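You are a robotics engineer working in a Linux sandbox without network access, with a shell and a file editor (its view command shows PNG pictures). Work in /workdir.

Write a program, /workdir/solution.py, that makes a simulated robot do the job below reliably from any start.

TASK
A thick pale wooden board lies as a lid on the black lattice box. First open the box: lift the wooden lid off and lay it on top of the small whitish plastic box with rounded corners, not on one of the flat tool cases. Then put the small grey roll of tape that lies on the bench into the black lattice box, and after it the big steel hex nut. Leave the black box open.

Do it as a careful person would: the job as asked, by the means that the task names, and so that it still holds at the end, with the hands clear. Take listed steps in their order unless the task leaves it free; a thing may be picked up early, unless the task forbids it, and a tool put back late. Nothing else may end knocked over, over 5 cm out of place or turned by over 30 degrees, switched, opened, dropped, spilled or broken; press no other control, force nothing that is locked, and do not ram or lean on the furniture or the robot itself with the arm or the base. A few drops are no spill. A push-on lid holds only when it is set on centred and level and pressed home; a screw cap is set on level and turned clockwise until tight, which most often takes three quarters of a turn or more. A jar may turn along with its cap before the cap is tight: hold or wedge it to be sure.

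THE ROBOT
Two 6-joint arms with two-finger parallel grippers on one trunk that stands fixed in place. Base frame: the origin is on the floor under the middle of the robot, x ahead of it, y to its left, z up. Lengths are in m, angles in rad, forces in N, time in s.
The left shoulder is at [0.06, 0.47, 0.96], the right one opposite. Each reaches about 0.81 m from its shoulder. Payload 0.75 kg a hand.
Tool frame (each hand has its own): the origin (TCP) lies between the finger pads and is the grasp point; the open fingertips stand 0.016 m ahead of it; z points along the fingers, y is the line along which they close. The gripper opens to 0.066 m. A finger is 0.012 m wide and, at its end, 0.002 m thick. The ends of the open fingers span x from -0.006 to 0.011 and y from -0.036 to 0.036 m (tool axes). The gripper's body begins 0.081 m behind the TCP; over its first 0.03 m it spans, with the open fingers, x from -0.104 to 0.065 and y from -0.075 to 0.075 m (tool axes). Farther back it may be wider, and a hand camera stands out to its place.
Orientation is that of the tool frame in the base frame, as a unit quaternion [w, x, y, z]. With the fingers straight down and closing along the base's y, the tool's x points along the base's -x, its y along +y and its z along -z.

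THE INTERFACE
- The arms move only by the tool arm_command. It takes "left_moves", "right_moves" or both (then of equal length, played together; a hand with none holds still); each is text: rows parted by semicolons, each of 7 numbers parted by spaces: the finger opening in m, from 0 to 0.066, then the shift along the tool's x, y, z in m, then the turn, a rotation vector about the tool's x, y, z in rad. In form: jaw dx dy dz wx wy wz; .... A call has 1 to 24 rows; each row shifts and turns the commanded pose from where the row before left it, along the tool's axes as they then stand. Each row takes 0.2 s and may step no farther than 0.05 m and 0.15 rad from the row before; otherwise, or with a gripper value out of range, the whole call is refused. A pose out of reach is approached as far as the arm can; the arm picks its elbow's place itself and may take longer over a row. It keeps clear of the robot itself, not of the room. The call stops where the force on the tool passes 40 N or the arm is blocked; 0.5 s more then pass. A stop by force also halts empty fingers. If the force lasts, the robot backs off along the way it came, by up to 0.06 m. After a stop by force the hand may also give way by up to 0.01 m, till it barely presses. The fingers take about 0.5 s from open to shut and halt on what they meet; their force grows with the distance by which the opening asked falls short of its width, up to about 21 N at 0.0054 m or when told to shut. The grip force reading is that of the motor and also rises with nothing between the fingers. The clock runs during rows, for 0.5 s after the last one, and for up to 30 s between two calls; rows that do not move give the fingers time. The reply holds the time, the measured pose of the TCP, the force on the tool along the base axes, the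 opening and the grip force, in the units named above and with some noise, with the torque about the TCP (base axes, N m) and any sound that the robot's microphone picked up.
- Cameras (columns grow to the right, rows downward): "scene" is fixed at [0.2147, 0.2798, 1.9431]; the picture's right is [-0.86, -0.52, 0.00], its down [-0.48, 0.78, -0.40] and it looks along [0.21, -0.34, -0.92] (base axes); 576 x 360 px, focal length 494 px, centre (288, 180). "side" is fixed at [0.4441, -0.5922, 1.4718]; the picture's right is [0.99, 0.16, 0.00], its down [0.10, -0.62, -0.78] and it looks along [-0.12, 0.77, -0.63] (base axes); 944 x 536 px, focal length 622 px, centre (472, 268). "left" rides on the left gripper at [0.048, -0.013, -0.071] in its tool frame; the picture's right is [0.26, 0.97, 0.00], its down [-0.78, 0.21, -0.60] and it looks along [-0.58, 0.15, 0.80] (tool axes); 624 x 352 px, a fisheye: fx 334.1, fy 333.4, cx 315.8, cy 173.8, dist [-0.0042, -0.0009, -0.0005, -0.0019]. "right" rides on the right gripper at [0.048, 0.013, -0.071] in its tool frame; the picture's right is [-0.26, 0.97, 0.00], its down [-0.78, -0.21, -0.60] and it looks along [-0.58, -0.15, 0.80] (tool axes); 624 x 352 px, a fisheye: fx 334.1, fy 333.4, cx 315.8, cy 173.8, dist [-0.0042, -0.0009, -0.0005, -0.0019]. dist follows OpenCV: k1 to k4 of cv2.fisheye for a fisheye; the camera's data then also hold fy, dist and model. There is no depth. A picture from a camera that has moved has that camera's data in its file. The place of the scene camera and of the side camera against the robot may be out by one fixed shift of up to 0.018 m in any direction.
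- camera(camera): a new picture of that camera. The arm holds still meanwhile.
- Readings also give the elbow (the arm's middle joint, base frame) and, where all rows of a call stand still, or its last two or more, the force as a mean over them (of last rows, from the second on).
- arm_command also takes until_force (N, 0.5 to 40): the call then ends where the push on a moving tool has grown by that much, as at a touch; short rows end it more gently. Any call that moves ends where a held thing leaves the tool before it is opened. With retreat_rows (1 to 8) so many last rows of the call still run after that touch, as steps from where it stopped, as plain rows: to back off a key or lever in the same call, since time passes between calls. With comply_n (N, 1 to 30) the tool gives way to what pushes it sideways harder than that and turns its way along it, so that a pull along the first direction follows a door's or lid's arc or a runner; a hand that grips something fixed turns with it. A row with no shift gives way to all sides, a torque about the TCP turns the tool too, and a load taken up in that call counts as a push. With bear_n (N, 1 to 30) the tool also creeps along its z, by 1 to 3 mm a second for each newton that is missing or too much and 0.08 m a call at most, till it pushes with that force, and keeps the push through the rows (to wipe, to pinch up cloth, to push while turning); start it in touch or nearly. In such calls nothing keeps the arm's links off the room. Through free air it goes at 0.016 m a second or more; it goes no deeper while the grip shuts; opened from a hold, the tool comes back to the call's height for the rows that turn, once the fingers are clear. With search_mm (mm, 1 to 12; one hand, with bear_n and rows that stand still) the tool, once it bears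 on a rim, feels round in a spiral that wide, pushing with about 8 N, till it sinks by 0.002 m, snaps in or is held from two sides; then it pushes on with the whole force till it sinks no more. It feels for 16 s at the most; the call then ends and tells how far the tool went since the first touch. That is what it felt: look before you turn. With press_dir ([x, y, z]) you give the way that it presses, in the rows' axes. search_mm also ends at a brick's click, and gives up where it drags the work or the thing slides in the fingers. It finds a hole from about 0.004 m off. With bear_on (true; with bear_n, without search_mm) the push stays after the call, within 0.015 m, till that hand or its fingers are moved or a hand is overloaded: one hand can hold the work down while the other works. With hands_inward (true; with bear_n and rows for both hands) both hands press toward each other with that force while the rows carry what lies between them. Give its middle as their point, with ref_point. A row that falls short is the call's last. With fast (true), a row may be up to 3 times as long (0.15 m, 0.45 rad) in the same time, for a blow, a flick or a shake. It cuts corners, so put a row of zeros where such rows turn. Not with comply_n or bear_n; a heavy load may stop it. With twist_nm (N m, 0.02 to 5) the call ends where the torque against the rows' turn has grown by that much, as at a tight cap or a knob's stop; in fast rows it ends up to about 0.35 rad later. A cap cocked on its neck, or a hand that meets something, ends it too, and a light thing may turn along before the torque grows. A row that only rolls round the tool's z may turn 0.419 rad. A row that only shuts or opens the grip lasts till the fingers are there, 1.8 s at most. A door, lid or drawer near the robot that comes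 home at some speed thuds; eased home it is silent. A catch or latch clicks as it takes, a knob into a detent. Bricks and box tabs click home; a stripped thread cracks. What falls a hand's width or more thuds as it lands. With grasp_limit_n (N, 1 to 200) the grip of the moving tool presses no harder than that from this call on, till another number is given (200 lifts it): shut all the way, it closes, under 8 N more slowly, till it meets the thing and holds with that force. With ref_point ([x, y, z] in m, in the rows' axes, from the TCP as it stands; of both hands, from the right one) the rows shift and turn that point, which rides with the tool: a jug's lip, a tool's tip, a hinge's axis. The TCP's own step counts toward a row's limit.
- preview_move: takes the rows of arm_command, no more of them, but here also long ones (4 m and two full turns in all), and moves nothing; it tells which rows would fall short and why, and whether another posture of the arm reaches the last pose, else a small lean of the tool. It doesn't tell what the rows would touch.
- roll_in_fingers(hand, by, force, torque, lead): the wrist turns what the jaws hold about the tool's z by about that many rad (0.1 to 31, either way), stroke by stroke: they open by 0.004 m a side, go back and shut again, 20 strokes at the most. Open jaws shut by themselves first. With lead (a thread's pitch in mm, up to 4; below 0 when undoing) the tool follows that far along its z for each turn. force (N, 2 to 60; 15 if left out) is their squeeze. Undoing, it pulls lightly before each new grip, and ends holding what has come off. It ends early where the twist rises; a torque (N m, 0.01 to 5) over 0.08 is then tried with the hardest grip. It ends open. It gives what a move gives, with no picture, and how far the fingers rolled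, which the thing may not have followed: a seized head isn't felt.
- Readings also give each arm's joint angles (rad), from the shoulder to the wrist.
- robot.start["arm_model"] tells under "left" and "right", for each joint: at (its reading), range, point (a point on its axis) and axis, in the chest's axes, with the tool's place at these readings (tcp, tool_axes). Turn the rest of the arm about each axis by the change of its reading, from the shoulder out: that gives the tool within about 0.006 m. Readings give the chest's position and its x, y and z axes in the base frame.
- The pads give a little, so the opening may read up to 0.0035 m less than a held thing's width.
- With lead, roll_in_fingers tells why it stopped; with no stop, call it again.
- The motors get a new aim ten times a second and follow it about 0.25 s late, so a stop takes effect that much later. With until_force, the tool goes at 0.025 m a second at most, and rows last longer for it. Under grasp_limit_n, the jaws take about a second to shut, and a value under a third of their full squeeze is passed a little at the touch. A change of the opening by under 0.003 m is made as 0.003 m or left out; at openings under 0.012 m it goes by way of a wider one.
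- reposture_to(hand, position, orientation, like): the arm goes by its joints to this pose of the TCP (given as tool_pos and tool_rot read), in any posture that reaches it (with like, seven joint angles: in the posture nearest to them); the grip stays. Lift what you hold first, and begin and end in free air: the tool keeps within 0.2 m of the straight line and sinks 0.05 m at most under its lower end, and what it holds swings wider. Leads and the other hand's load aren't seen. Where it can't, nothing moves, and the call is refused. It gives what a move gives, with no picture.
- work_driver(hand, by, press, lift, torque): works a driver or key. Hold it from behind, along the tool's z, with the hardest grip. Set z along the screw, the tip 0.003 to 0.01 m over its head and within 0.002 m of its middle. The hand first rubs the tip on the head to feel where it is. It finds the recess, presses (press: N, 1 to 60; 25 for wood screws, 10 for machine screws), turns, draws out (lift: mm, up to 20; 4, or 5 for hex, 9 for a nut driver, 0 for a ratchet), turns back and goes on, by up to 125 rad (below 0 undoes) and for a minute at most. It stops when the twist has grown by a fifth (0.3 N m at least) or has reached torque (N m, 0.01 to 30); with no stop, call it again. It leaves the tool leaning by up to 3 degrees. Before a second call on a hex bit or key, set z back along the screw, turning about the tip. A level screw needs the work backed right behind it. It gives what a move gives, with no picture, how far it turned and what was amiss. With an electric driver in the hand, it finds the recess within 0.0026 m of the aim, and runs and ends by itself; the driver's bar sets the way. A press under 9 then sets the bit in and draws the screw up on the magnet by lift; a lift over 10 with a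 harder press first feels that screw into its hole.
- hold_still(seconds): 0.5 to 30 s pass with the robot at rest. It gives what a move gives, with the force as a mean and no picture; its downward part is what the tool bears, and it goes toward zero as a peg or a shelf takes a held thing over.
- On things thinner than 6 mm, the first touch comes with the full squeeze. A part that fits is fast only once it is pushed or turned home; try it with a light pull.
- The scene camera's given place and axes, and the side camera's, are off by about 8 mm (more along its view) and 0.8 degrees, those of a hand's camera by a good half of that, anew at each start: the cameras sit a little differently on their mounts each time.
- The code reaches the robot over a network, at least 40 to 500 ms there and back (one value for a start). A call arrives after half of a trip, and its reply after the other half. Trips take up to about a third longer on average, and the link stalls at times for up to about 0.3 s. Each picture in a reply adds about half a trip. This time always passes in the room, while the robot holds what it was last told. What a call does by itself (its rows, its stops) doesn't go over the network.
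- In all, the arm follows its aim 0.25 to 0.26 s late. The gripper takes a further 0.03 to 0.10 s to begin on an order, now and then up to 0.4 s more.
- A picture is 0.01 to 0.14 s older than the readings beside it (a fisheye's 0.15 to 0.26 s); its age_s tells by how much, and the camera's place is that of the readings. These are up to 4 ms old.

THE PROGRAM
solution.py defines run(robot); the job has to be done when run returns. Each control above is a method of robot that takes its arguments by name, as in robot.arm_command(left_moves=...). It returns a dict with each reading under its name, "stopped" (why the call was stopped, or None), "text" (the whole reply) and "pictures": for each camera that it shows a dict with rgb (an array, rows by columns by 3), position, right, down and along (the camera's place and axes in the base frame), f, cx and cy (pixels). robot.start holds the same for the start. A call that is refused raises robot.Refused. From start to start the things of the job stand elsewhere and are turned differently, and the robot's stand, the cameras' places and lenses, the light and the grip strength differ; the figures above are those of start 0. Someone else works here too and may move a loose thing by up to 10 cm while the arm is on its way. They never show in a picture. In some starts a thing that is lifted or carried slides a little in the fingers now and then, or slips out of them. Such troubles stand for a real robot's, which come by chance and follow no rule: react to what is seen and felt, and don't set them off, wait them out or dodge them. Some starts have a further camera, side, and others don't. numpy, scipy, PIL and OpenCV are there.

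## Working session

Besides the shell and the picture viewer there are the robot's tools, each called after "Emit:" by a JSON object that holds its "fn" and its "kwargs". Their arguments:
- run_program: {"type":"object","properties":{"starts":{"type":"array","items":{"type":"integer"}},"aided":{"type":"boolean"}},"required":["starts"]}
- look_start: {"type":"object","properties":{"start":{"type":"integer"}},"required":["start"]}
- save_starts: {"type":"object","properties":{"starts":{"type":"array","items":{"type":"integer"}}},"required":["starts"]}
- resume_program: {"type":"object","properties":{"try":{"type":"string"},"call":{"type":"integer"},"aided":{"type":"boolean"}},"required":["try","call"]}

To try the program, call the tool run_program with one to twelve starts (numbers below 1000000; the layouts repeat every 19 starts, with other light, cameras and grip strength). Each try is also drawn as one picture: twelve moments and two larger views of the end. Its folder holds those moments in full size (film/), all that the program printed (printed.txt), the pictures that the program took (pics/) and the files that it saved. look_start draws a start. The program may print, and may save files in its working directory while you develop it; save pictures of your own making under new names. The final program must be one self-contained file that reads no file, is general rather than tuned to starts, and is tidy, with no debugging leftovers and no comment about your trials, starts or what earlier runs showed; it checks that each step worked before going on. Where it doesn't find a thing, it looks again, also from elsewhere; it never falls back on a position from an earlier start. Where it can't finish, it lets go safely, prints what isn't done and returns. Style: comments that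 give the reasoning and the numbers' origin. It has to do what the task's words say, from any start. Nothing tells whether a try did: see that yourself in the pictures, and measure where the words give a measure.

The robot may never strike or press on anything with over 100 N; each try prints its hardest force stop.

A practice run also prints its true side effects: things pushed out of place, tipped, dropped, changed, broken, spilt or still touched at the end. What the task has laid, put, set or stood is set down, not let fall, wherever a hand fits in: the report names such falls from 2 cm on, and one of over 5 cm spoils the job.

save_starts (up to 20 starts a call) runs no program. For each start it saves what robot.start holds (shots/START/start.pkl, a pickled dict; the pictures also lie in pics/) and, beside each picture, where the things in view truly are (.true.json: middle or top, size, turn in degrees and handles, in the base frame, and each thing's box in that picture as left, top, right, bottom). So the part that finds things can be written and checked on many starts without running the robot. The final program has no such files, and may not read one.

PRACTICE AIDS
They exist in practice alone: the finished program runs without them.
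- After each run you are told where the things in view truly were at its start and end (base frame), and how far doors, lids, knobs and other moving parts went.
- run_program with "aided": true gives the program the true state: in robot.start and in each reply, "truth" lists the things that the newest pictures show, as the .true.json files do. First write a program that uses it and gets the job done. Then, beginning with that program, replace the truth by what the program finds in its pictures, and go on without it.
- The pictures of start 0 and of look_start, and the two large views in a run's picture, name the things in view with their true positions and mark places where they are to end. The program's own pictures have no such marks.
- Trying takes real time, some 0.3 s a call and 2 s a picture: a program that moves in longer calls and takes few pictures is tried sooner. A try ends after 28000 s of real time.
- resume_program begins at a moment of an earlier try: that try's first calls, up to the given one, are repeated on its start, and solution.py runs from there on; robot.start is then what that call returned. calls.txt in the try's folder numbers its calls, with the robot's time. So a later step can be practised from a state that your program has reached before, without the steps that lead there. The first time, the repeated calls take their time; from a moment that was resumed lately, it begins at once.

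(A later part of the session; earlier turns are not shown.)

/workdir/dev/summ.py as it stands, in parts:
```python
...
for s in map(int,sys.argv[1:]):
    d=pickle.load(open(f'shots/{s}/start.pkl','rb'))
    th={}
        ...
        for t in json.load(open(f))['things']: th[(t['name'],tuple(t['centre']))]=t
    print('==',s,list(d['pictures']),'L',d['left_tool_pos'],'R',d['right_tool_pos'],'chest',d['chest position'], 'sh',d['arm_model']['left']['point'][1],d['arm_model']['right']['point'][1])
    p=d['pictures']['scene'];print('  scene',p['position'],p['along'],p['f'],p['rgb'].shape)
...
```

```bash
cd /workdir; cat > dev/mont.py <<'E'
import pickle,sys,numpy as np,cv2
cam=sys.argv[1]; out=sys.argv[2]; cols=int(sys.argv[3])
ims=[]
for s in map(int,sys.argv[4:]):
    d=pickle.load(open(f'shots/{s}/start.pkl','rb'))
    if cam not in d['pictures']: continue
    im=np.ascontiguousarray(d['pictures'][cam]['rgb'][...,::-1])
    cv2.putText(im,str(s),(5,25),0,0.8,(0,0,255),2); ims.append(im)
H=max(i.shape[0] for i in ims);W=max(i.shape[1] for i in ims)
rows=(len(ims)+cols-1)//cols
M=np.zeros((rows*H,cols*W,3),np.uint8)
for k,i in enumerate(ims): M[k//cols*H:k//cols*H+i.shape[0],k%cols*W:k%cols*W+i.shape[1]]=i
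cv2.imwrite(out,M)
E
python3 dev/mont.py scene dev/m1.png 3 0 1 2 3 4 5 6 7 8; python3 dev/mont.py scene dev/m2.png 3 9 10 11 12 13 14 15 16 17 18
```

```text
(no output)
```

View /workdir/dev/m1.png

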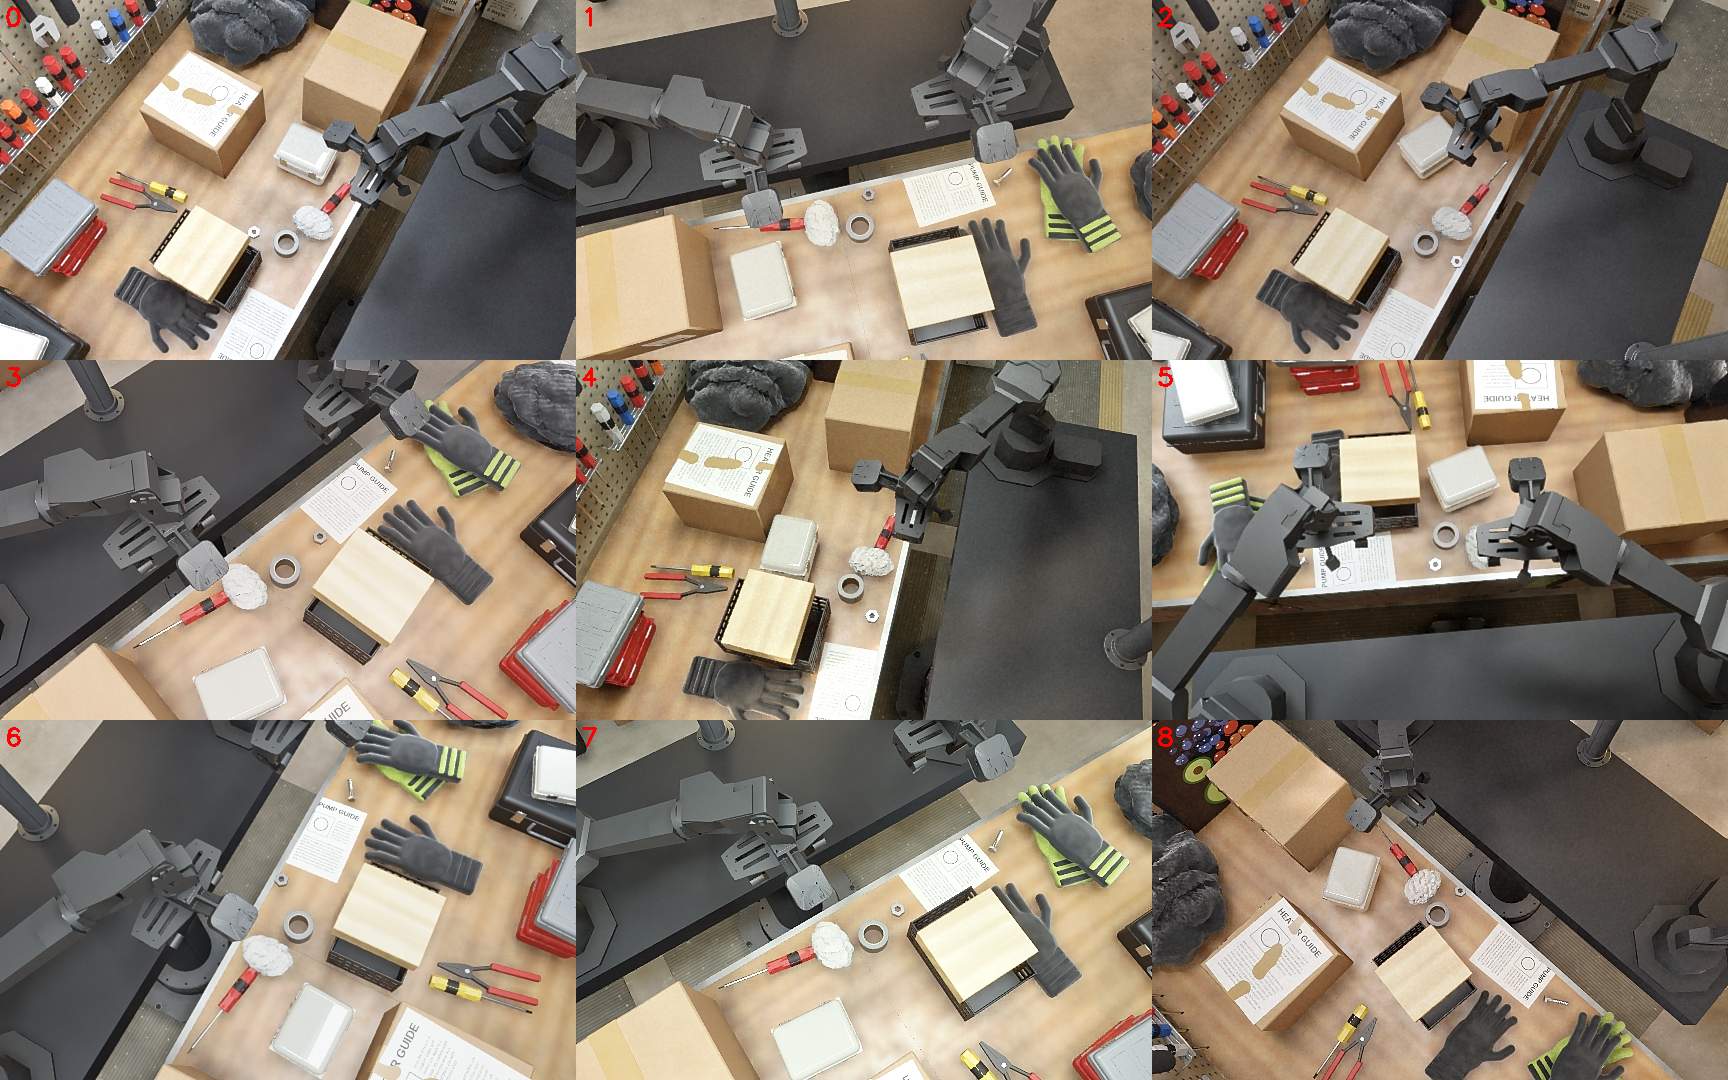

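View /workdir/dev/m2.png

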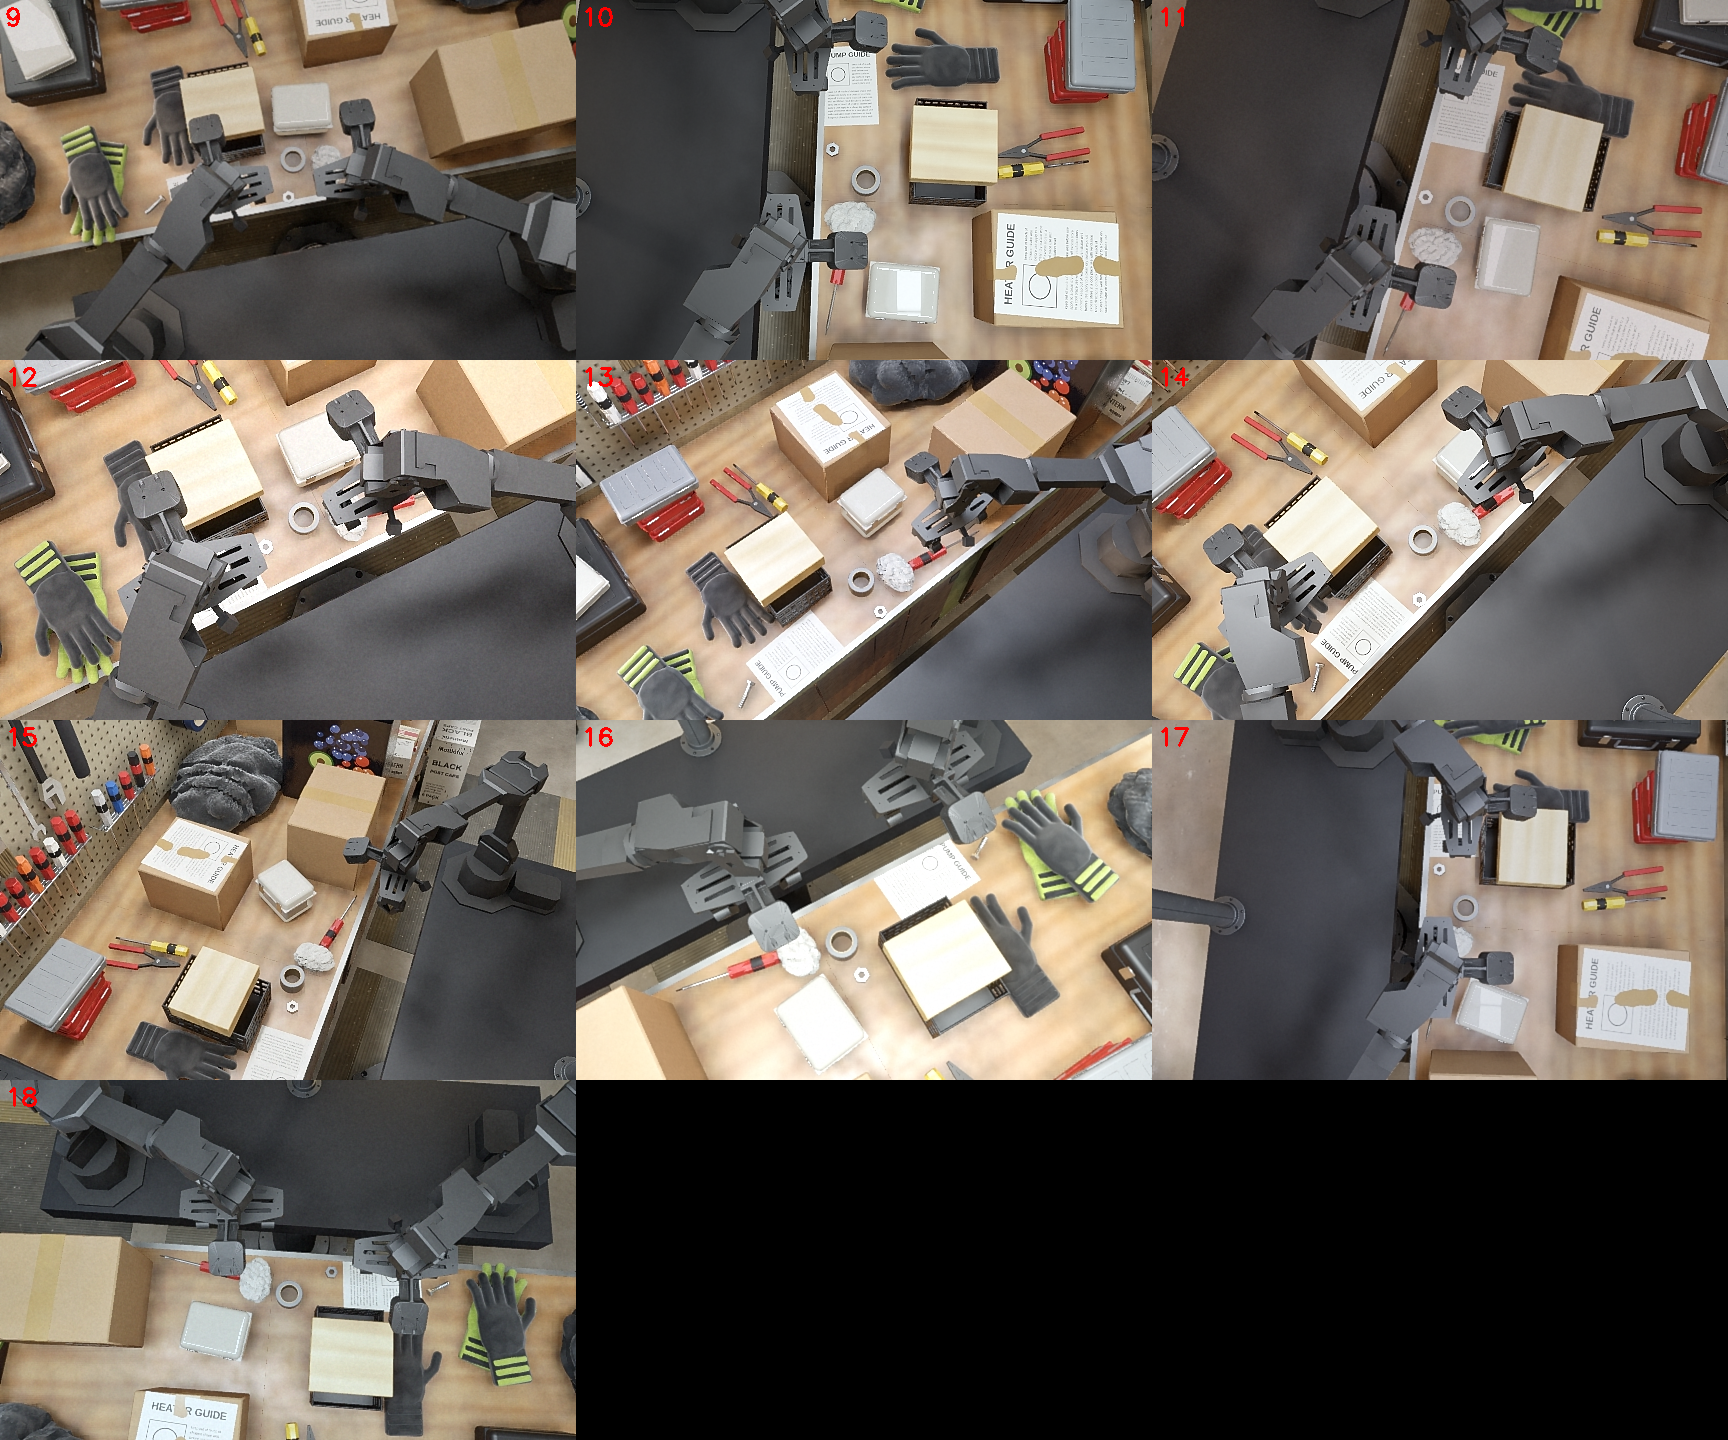

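```bash
cd /workdir; python3 dev/mont.py side dev/m1.png 2 1 5 6 9 14 16;  python3 dev/mont.py right dev/m2.png 3 1 4 5 7 12 16; python3 dev/mont.py left dev/m3.png 3 1 5 9 10 17 18
```

```text
(no output)
```

View /workdir/dev/m1.png

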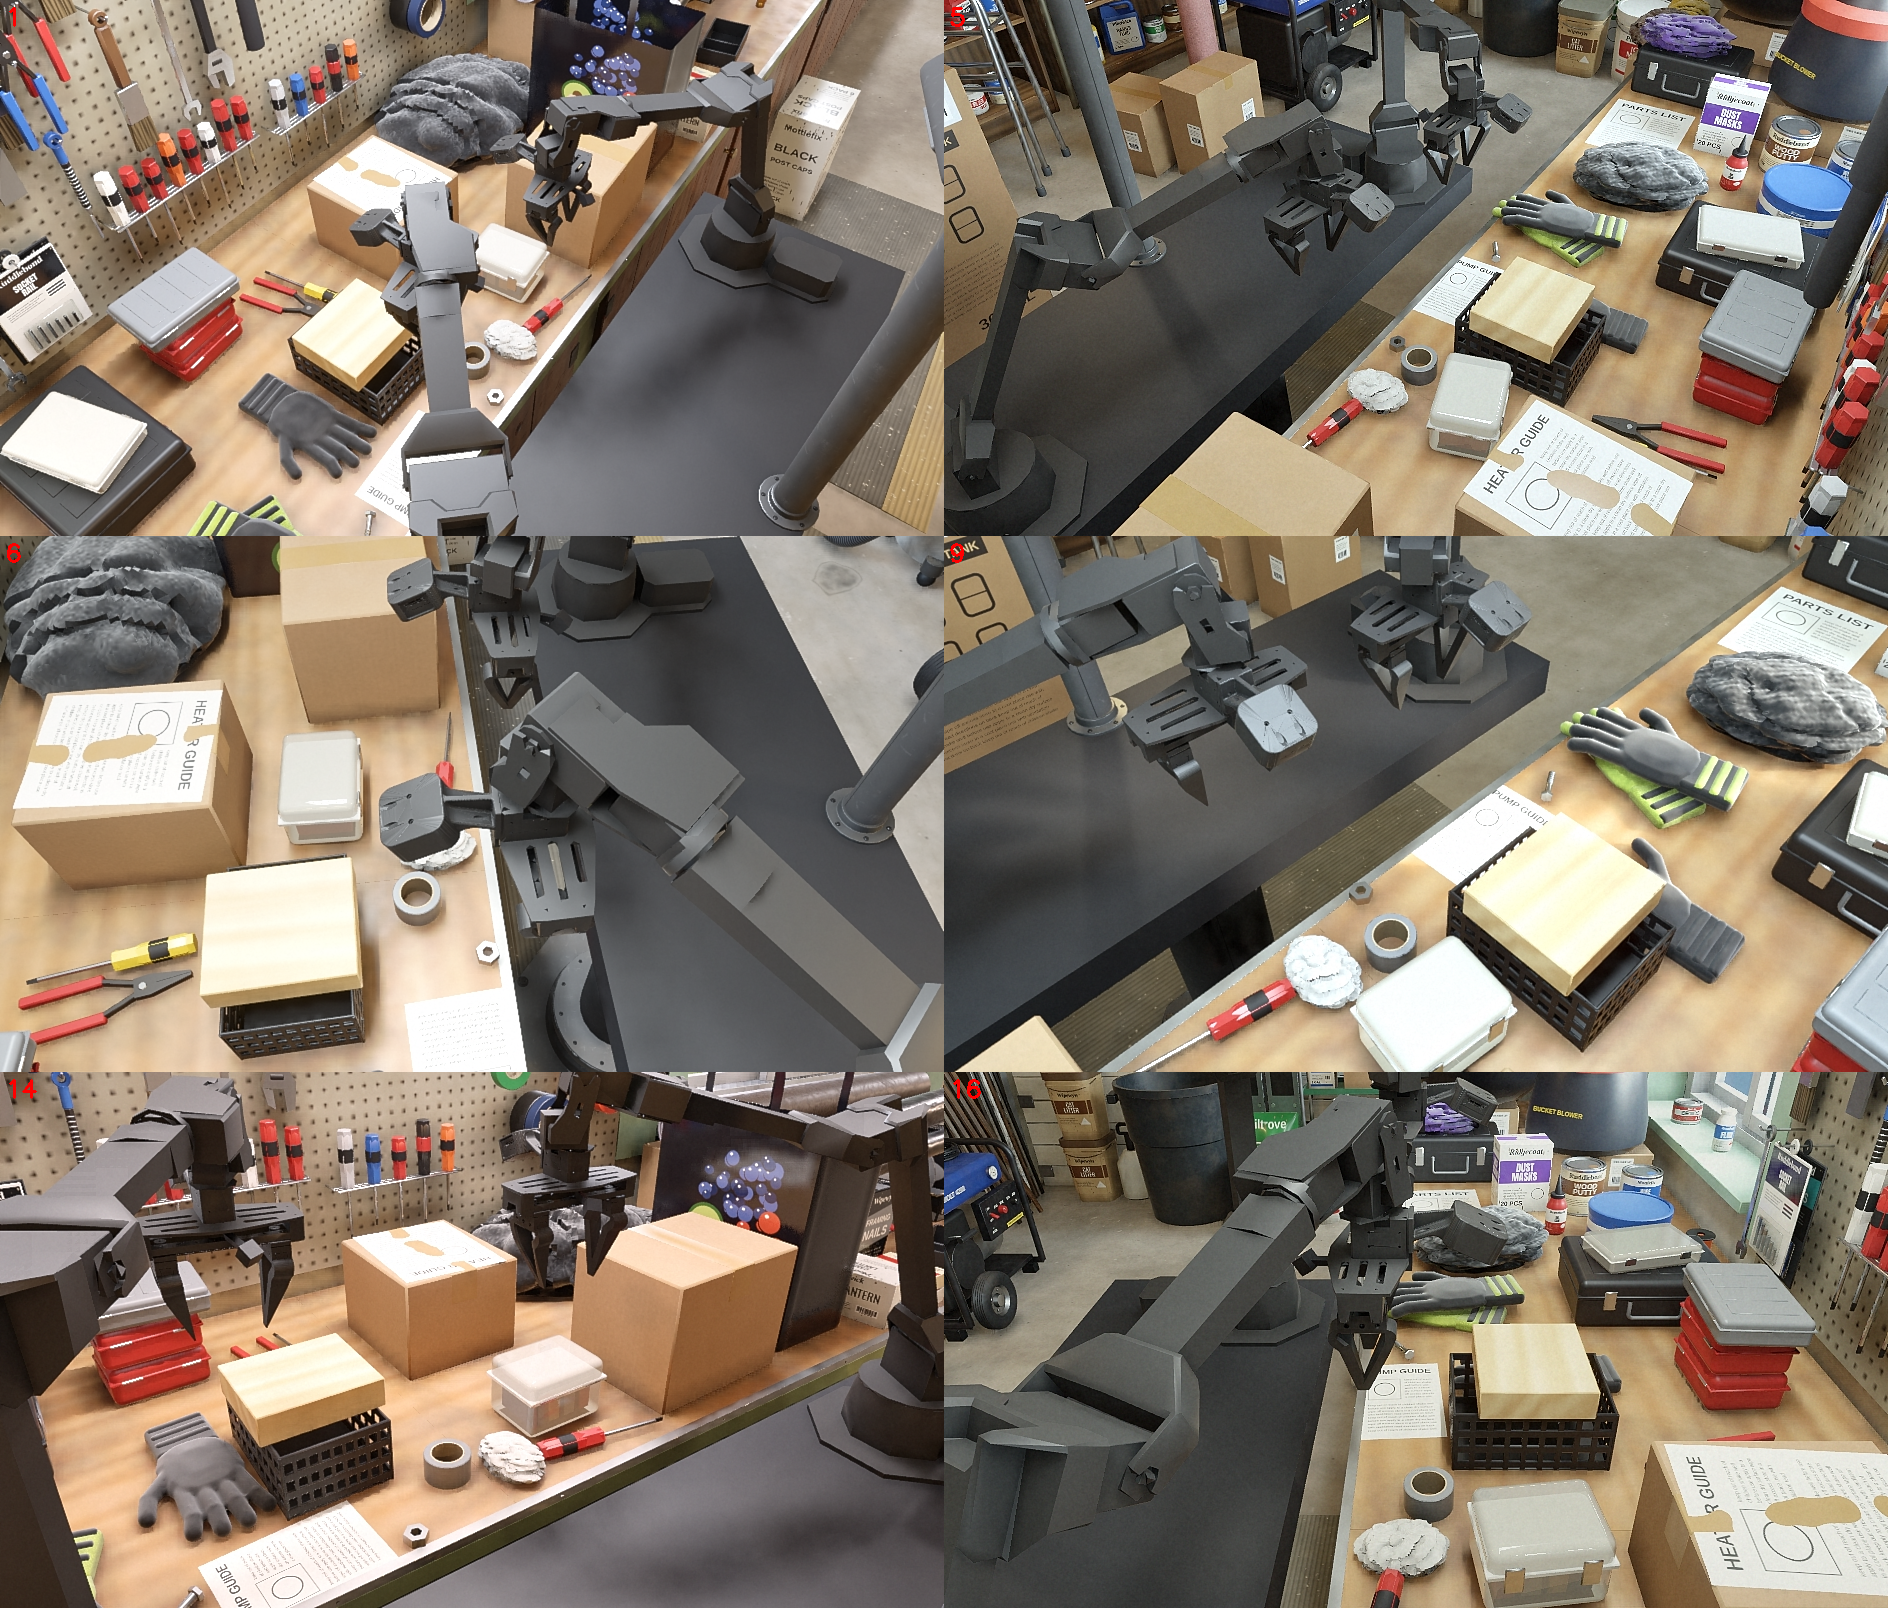

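View /workdir/dev/m2.png

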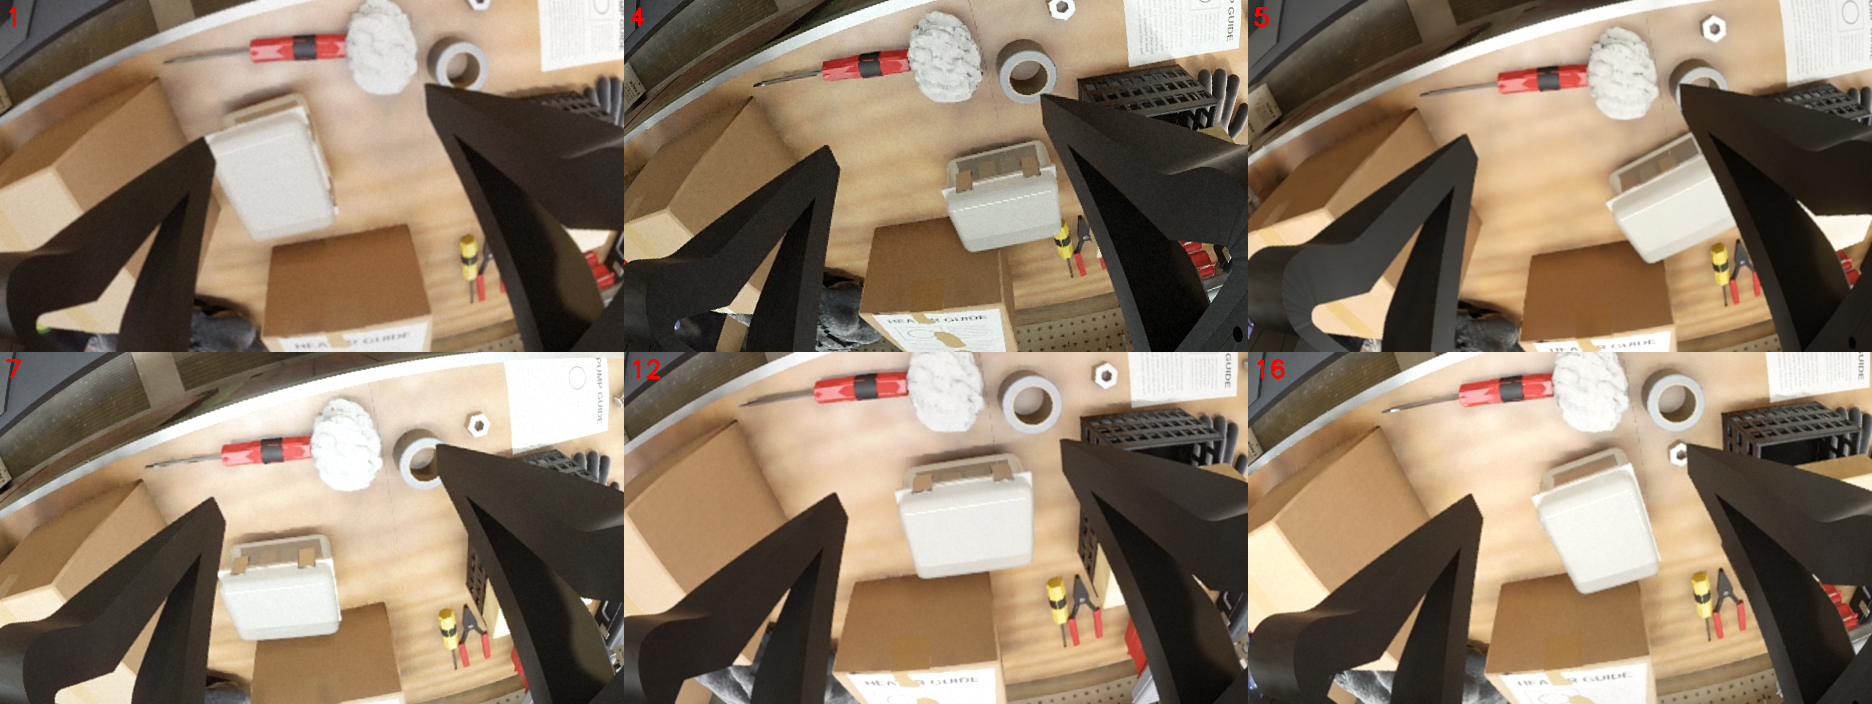

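View /workdir/dev/m3.png

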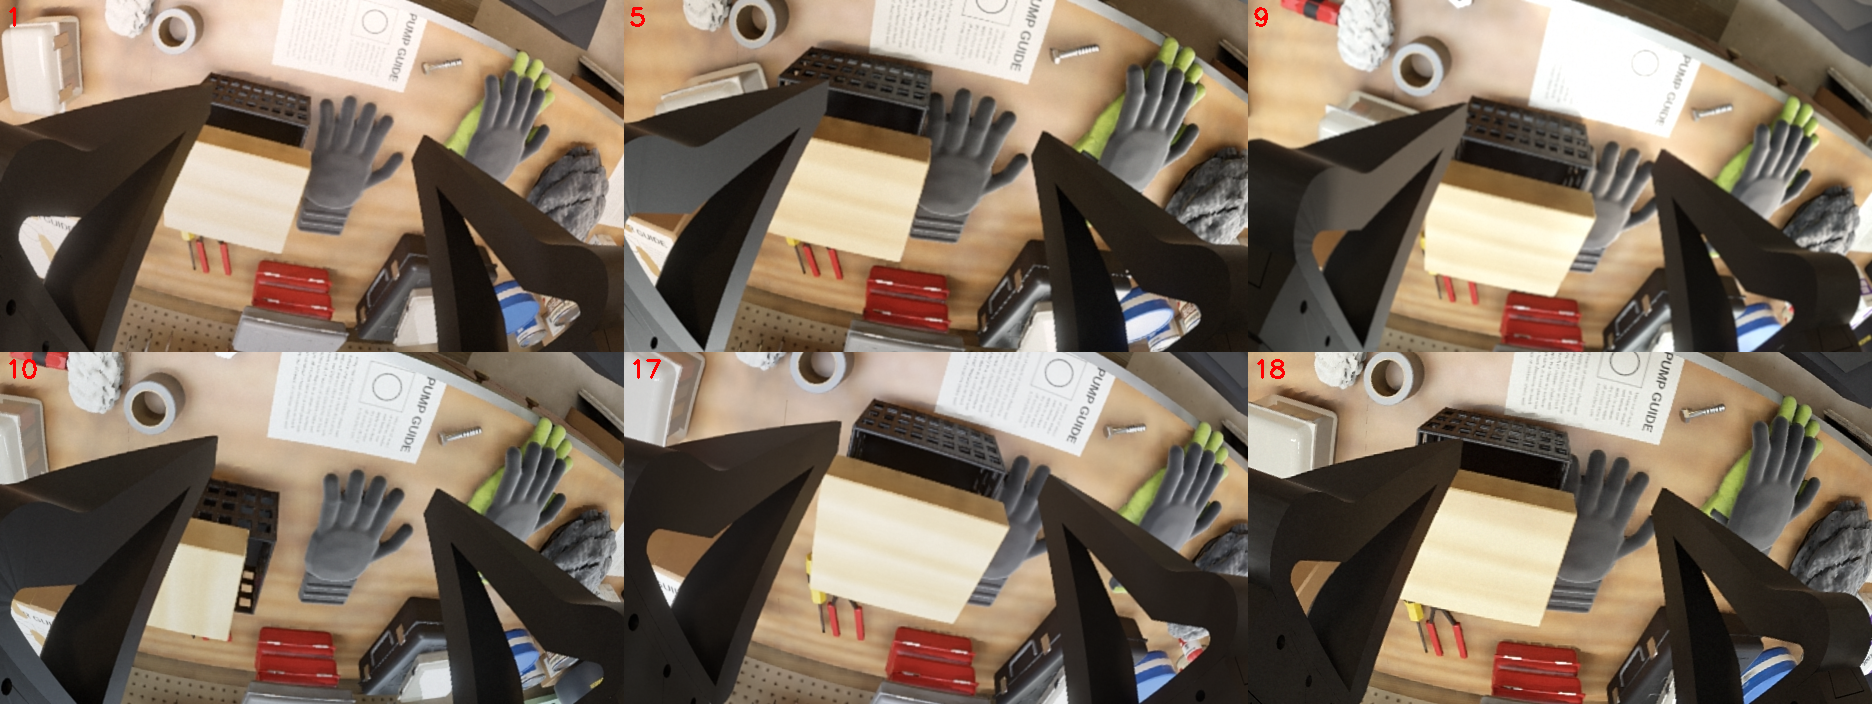

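```bash
cd /workdir; cat > dev/base0.py <<'E'
import numpy as np, pickle, time, cv2
from scipy.spatial.transform import Rotation as Rot
np.set_printoptions(precision=4,suppress=True,linewidth=200)
def q2R(q): return Rot.from_quat([q[1],q[2],q[3],q[0]]).as_matrix()
def pose(r,h): return np.array(r[h+'_tool_pos'],float),q2R(r[h+'_tool_rot'])
def toolR(az,tilt,roll=0):
    az,tilt,roll=np.radians([az,tilt,roll])
    return Rot.from_rotvec([0,0,az]).as_matrix()@Rot.from_rotvec([0,-tilt,0]).as_matrix()@np.diag([-1.,1,-1])@Rot.from_rotvec([0,0,roll]).as_matrix()
class Bot:
    def __init__(s,robot):
        s.r=robot; s.last=robot.start; s.log=[('start',{},robot.start)]
        s.cmd={h:pose(s.last,h) for h in('left','right')}; s.jaw={'left':.066,'right':.066}
    def call(s,name,**kw):
        r=getattr(s.r,name)(**kw); s.log.append((name,dict(kw,cmd=dict(s.cmd)),r))
        if 'left_tool_pos' in r: s.last=r
        return r
    def move(s,step=0.03,rstep=0.12,n=1,hold=0,verbose=True,**kw):
        T={h:kw.pop(h) for h in('left','right') if h in kw}
        for h,t in T.items():
            p,R=s.cmd[h]
            n=max(n,int(np.ceil(np.linalg.norm(np.array(t[0])-p)/step)),int(np.ceil(np.linalg.norm(Rot.from_matrix(R.T@t[1]).as_rotvec())/rstep)))
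        rows={};ps={}
        for h,t in T.items():
            p,R=s.cmd[h]; w=Rot.from_matrix(R.T@t[1]).as_rotvec()/n; d=(np.array(t[0])-p)/n
            if len(t)>2: s.jaw[h]=t[2]
            rows[h]=[];ps[h]=[]
            for i in range(n):
                rows[h].append([s.jaw[h],*(R.T@d),*w]); R=R@Rot.from_rotvec(w).as_matrix(); p=p+d; ps[h].append((p,R))
            for i in range(hold): rows[h].append([s.jaw[h],0,0,0,0,0,0]); ps[h].append((p,R))
        for a in range(0,n+hold,24):
            for h in T: s.cmd[h]=ps[h][a:a+24][-1]
            r=s.call('arm_command',**{h+'_moves':'; '.join(' '.join('%.5f'%v for v in row) for row in rows[h][a:a+24]) for h in T},**kw)
            if r['stopped']: print('STOP',r['stopped']); break
        if verbose:
            for h in T: s.show(h)
        return r
    def show(s,h):
        r=s.last;p,R=pose(r,h)
        print('%.1f'%r['clock'],h,'p',p,'err',np.round((p-s.cmd[h][0])*1000,1),'rot',np.round(np.degrees(Rot.from_matrix(R@s.cmd[h][1].T).as_rotvec()),1),'F',r[h+'_wrist_force'],'jaw',r[h+'_opening'],r[h+'_grip_force'])
    def cam(s,c): return s.call('camera',camera=c)
    def save(s): pickle.dump(s.log,open('log.pkl','wb'))
def truth(r): return {t['name']:t for t in r['truth']} if isinstance(r['truth'],list) else r['truth']
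E
cat > dev/e1.py <<'E'
def run(robot):
    b=Bot(robot)
    try:
        print(robot.start.keys()); print(type(robot.start['truth']), str(robot.start['truth'])[:600])
        r=b.move(right=([0.3,-0.15,1.12],toolR(0,0)))
        print(r.keys(), r['pictures'].keys()); print(r['text'])
        r=b.cam('right'); print(r.keys()); print(r['text'])
        for i in range(3): b.move(right=b.cmd['right'])
        print(b.call('preview_move',right_moves='0.066 -0.5 0.3 0.1 0 0 0'))
        b.move(left=([0.3,0.25,1.15],toolR(0,0)))
        b.cam('left')
        # gripper shape: the left camera looks at the right hand
        b.move(left=([0.33,0.16,1.13],toolR(-90,55)),right=([0.33,-0.06,1.08],toolR(0,0)))
        b.cam('left');b.cam('side')
        b.move(right=([0.33,-0.06,1.08],toolR(90,0)))
        b.cam('left');b.cam('side')
        b.move(right=([0.33,-0.06,1.08],toolR(90,0),0.0),hold=4)
        b.cam('left');b.cam('side');b.cam('right')
    finally: b.save()
E
cat dev/base0.py dev/e1.py > solution.py
```

```text
(no output)
```

Emit:
{"fn": "run_program", "kwargs": {"starts": [0], "aided": true}}

```text
start 0: the program ran to its end; ended at 17 s after 18 calls; force stops 0; side effects: none; picture: runs/002_start0/film.png
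truly, at the start (base frame, m): shelf board middle [0.52, 0.13, 0.92], turned 90.0 degrees; screw assortment box middle [0.459, -0.217, 0.855], turned -176.0 degrees; tape roll middle [0.39, 0.0, 0.827], turned 0.0 degrees; plastic basket middle [0.52, 0.13, 0.855], turned 0.0 degrees; hex nut middle [0.473, 0.012, 0.816], turned -152.0 degrees; screwdriver middle [0.334, -0.211, 0.821], turned 80.0 degrees; bundled rag middle [0.359, -0.08, 0.827], turned 0.0 degrees; bundled rain hat middle [0.502, 0.712, 0.856], turned 20.0 degrees; work glove middle [0.427, 0.483, 0.852], turned 100.0 degrees; work glove middle [0.408, 0.478, 0.824], turned 70.0 degrees; parts list sheet middle [0.42, 0.97, 0.81], its own corners [[0.327, 0.835, 0.81], [0.527, 0.845, 0.81], [0.513, 1.105, 0.81], [0.313, 1.095, 0.81]], 100% lying open; cardboard box middle [0.435, -0.45, 0.91], turned 2.0 degrees; bottle middle [0.67, 0.83, 0.875], turned 0.0 degrees; box middle [0.61, 0.99, 0.89], turned 5.0 degrees; pump guide sheet middle [0.351, 0.214, 0.81], its own corners [[0.296, 0.12, 0.81], [0.416, 0.127, 0.81], [0.405, 0.307, 0.81], [0.285, 0.3, 0.811]], 100% lying open
truly, at the end (base frame, m): shelf board middle [0.52, 0.13, 0.92], turned 90.0 degrees; screw assortment box middle [0.459, -0.217, 0.855], turned -176.0 degrees; tape roll middle [0.39, 0.0, 0.827], turned 0.0 degrees; plastic basket middle [0.52, 0.13, 0.855], turned 0.0 degrees; hex nut middle [0.473, 0.012, 0.816], turned -152.0 degrees; bundled rag middle [0.359, -0.08, 0.827], turned 0.0 degrees; screwdriver middle [0.334, -0.211, 0.821], turned 80.0 degrees; pump guide sheet middle [0.351, 0.214, 0.81], its own corners [[0.296, 0.12, 0.81], [0.416, 0.127, 0.81], [0.405, 0.307, 0.81], [0.285, 0.3, 0.811]],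 100% lying open; hex bolt middle [0.348, 0.342, 0.817], turned 30.0 degrees; work glove middle [0.549, 0.278, 0.824], turned 92.0 degrees; heater guide sheet middle [0.72, -0.17, 0.97], its own corners [[0.819, -0.262, 0.97], [0.831, -0.093, 0.97], [0.621, -0.078, 0.97], [0.609, -0.247, 0.97]], 100% lying open; work glove middle [0.427, 0.483, 0.852], turned 100.0 degrees; work glove middle [0.408, 0.478, 0.824], turned 70.0 degrees; cardboard box middle [0.435, -0.45, 0.91], turned 2.0 degrees
09], 'yaw': 0.0, 'tilt': 0, 'foot_top_z': [0.81, 0.9]}, {'name': 'hex nut', 'centre': [0.473, 0.012, 0.816], 'size': [0.026, 0.03, 0.013], 'yaw': -152.0, 'tilt': 0, 'foot_top_z': [0.81, 0.823]}, {'name': 'bundled rain hat', 'centre': [0.502, 0.712, 0.856], 'size': [0.268, 0.193, 0.092], 'yaw': 20.0, 'tilt': 0, 'foot_top_z': [0.81, 0.902]}, {'name': 'screwdriver', 'centre': [0.334, -0.211, 0.821], 'size': [0.022, 0.026, 0.195], 'yaw': 80.0, 'tilt': 90, 'foot_top_z': [0.81, 0.832]}, {'name': 'bundled rag', 'centre': [0.359, -0.08, 0.827], 'size': [0.097, 0.071, 0.034], 'yaw': 0.0, 'tilt': 0, 'foot_top_z': [0.81, 0.844]}, {'name': 'work glove', 'centre': [0.427, 0.483, 0.852], 'size': [0.138, 0.245, 0.028], 'yaw': 100.0, 'tilt': 0, 'foot_top_z': [0.838, 0.866]}, {'name': 'work glove', 'centre': [0.408, 0.478, 0.824], 'size': [0.138, 0.245, 0.028], 'yaw': 70.0, 'tilt': 0, 'foot_top_z': [0.81, 0.838]}, {'name': 'parts list sheet', 'centre': [0.42, 0.97, 0.81], 'corners': [[0.513, 1.105, 0.81], [0.313, 1.095, 0.81], [0.327, 0.835, 0.81], [0.527, 0.845, 0.81]], 'top_z': 0.811, 'own_corners': [[0.327, 0.835, 0.81], [0.527, 0.845, 0.81], [0.513, 1.105, 0.81], [0.313, 1.095, 0.81]], 'lies_open': 1.0}, {'name': 'cardboard box', 'centre': [0.435, -0.45, 0.91], 'size': [0.2, 0.26, 0.2], 'yaw':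 2.0, 'tilt': 0, 'foot_top_z': [0.81, 1.01]}, {'name': 'bottle', 'centre': [0.67, 0.83, 0.875], 'size': [0.044, 0.042, 0.13], 'yaw': 0.0, 'tilt': 0, 'foot_top_z': [0.81, 0.94]}, {'name': 'box', 'centre': [0.61, 0.99, 0.89], 'size': [0.12, 0.08, 0.16], 'yaw': 5.0, 'tilt': 0, 'foot_top_z': [0.81, 0.97]}, {'name': 'heater guide sheet', 'centre': [0.72, -0.17, 0.97], 'corners': [[0.621, -0.078, 0.97], [0.609, -0.247, 0.97], [0.819, -0.262, 0.97], [0.831, -0.093, 0.97]], 'top_z': 0.971, 'own_corners': [[0.819, -0.262, 0.97], [0.831, -0.093, 0.97], [0.621, -0.078, 0.97], [0.609, -0.247, 0.97]], 'lies_open': 1.0}], 'pictures': {}}
7.3 left p [0.2966 0.2514 1.1449] err [-3.4  1.4 -5.1] rot [ 1.3 -0.1  0.2] F [-9.8, 10.9, -13.0] jaw 0.066 0.1
10.9 left p [0.3298 0.1599 1.1292] err [-0.2 -0.1 -0.8] rot [ 1.1 -1.2  0.3] F [-0.3, -1.1, 5.4] jaw 0.066 0.0
10.9 right p [ 0.3302 -0.0625  1.0824] err [ 0.2 -2.5  2.4] rot [ 0.3 -0.1  0. ] F [-15.7, -24.4, -16.3] jaw 0.066 0.1
14.4 right p [ 0.3302 -0.0611  1.0826] err [ 0.2 -1.1  2.6] rot [ 0.2 -0.2 -0.6] F [0.3, 0.4, 4.3] jaw 0.066 0.0
17.0 right p [ 0.3303 -0.0608  1.0822] err [ 0.3 -0.8  2.2] rot [ 0.2 -0.1 -0.2] F [2.0, 2.8, 4.3] jaw 0.0 15.1
```

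```bash
cd /workdir; ls -R runs/002_start0; cut -c1-330 runs/002_start0/printed.txt; cut -c1-200 runs/002_start0/calls.txt
```

```text
runs/002_start0:
calls.txt
film
film.png
log.pkl
pics
printed.txt
solution.py

runs/002_start0/film:
00_0s.png
01_0s.png
02_7s.png
03_7s.png
04_7s.png
05_7s.png
06_14s.png
07_14s.png
08_14s.png
09_14s.png
10_17s.png
11_17s.png

runs/002_start0/pics:
000_left.json
000_left.png
000_right.json
000_right.png
000_scene.json
000_scene.png
000_side.json
000_side.png
002_right.json
002_right.png
009_left.json
009_left.png
011_left.json
011_left.png
012_side.json
012_side.png
015_left.json
015_left.png
016_side.json
016_side.png
018_left.json
018_left.png
019_side.json
019_side.png
020_right.json
020_right.png
dict_keys(['stopped', 'text', 'clock', 'left_tool_pos', 'left_tool_rot', 'left_wrist_force', 'left_ft_torque', 'left_opening', 'left_grip_force', 'left_joint angles', 'left_elbow', 'right_tool_pos', 'right_tool_rot', 'right_wrist_force', 'right_ft_torque', 'right_opening', 'right_grip_force', 'right_joint angles', 'right_elbow',
<class 'list'> [{'name': 'shelf board', 'centre': [0.52, 0.13, 0.92], 'size': [0.16, 0.14, 0.04], 'yaw': 90.0, 'tilt': 0, 'foot_top_z': [0.9, 0.94]}, {'name': 'screw assortment box', 'centre': [0.459, -0.217, 0.855], 'size': [0.13, 0.103, 0.09], 'yaw': -176.0, 'tilt': 0, 'foot_top_z': [0.81, 0.9]}, {'name': 'tape roll', 'centre'
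1.0 right p [ 0.3    -0.1493  1.1132] err [-0.   0.7 -6.8] rot [-0.5  0.5 -0.1] F [-6.3, -7.8, -10.8] jaw 0.066 0.0
dict_keys(['stopped', 'text', 'clock', 'left_tool_pos', 'left_tool_rot', 'left_wrist_force', 'left_ft_torque', 'left_opening', 'left_grip_force', 'left_joint angles', 'left_elbow', 'right_tool_pos', 'right_tool_rot', 'right_wrist_force', 'right_ft_torque', 'right_opening', 'right_grip_force', 'right_joint angles', 'right_elbow',
clock: 1.0
left_tool_pos: [0.3224, 0.7246, 1.0734]
left_tool_rot: [-0.013, 0.0, 1.0, -0.013]
left_wrist_force: [-0.9, -1.2, -1.3]
left_ft_torque: [0.15, 0.03, 0.02]
left_opening: 0.066
left_grip_force: 0.1
left_joint angles: [-0.77, 0.045, 0.0, 1.471, 0.0, 1.662, -0.77]
left_elbow: [0.113, 0.521, 1.257]
right_tool_pos: [0.3, -0.1493, 1.1132]
right_tool_rot: [-0.004, 0.001, 1.0, -0.004]
right_wrist_force: [-6.3, -7.8, -10.8]
right_ft_torque: [0.25, -0.19, -0.02]
right_opening: 0.066
right_grip_force: 0.0
right_joint angles: [0.929, 0.175, 0.0, 1.169, 0.002, 1.81, 0.929]
right_elbow: [0.1259, -0.382, 1.245]
right joints allow a turn about the tool's z of: [2.094, -3.84]
chest position: [0.0001, -0.0, 0.9597]
chest axes: [[1.0, 0.0, 0.0], [0.0, 1.0, 0.0], [0.0, 0.0, 1.0]]
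dict_keys(['stopped', 'text', 'taken', 'truth', 'pictures'])
taken
1.8 right p [ 0.3004 -0.1494  1.1141] err [ 0.4  0.6 -5.9] rot [-0.3  0.5 -0.1] F [-6.7, -6.6, -11.6] jaw 0.066 0.1
2.6 right p [ 0.3005 -0.1494  1.1144] err [ 0.5  0.6 -5.6] rot [-0.3  0.5 -0.1] F [-5.8, -5.3, -9.2] jaw 0.066 0.0
3.3 right p [ 0.3006 -0.1494  1.1146] err [ 0.6  0.6 -5.4] rot [-0.3  0.5 -0.1] F [-5.2, -4.6, -8.6] jaw 0.066 0.0
{'stopped': None, 'text': 'right hand would fall short: row 1 (row 1: the arm is stretched; short by 0.486 m and 0.0 rad; no clear posture reaches the last pose from here)', 'right hand would fall short': 'row 1 (row 1: the arm is stretched; short by 0.486 m and 0.0 rad; no clear posture reaches the last pose from here)', 'truth
7.3 left p [0.2966 0.2514 1.1449] err [-3.4  1.4 -5.1] rot [ 1.3 -0.1  0.2] F [-9.8, 10.9, -13.0] jaw 0.066 0.1
10.9 left p [0.3298 0.1599 1.1292] err [-0.2 -0.1 -0.8] rot [ 1.1 -1.2  0.3] F [-0.3, -1.1, 5.4] jaw 0.066 0.0
10.9 right p [ 0.3302 -0.0625  1.0824] err [ 0.2 -2.5  2.4] rot [ 0.3 -0.1  0. ] F [-15.7, -24.4, -16.3] jaw 0.066 0.1
14.4 right p [ 0.3302 -0.0611  1.0826] err [ 0.2 -1.1  2.6] rot [ 0.2 -0.2 -0.6] F [0.3, 0.4, 4.3] jaw 0.066 0.0
17.0 right p [ 0.3303 -0.0608  1.0822] err [ 0.3 -0.8  2.2] rot [ 0.2 -0.1 -0.2] F [2.0, 2.8, 4.3] jaw 0.0 15.1
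1 1.0 s arm_command
2 1.0 s camera
3 1.8 s arm_command
4 2.6 s arm_command
5 3.3 s arm_command
6 3.4 s preview_move
7 7.3 s arm_command
8 7.4 s camera
9 10.9 s arm_command
10 11.0 s camera
11 11.1 s camera
12 14.4 s arm_command
13 14.5 s camera
14 14.6 s camera
15 17.0 s arm_command
16 17.0 s camera
17 17.1 s camera
18 17.2 s camera
```

```bash
cd /workdir; cat > dev/tile.py <<'E'
import sys,cv2,numpy as np
# usage: tile.py out cols scale file[:x0,y0,x1,y1[:scale]] ...
out,cols,sc=sys.argv[1],int(sys.argv[2]),float(sys.argv[3]); ims=[]
for a in sys.argv[4:]:
    p=a.split(':'); im=cv2.imread(p[0]); s=sc
    if len(p)>1 and p[1]: x0,y0,x1,y1=map(int,p[1].split(',')); im=im[y0:y1,x0:x1]
    if len(p)>2: s=float(p[2])
    im=cv2.resize(im,None,fx=s,fy=s,interpolation=cv2.INTER_CUBIC if s>1 else cv2.INTER_AREA)
    cv2.putText(im,p[0].split('/')[-1][:-4],(3,14),0,0.5,(0,0,255),1); ims.append(im)
H=max(i.shape[0] for i in ims);W=max(i.shape[1] for i in ims);rows=(len(ims)+cols-1)//cols
M=np.zeros((rows*H,cols*W,3),np.uint8)
for k,i in enumerate(ims): M[k//cols*H:k//cols*H+i.shape[0],k%cols*W:k%cols*W+i.shape[1]]=i
cv2.imwrite(out,M)
E
P=runs/002_start0/pics; python3 dev/tile.py dev/m1.png 3 1 $P/011_left.png $P/015_left.png $P/018_left.png $P/012_side.png:200,180,824,536 $P/016_side.png:200,180,824,536 $P/020_right.png
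```

```text
(no output)
```

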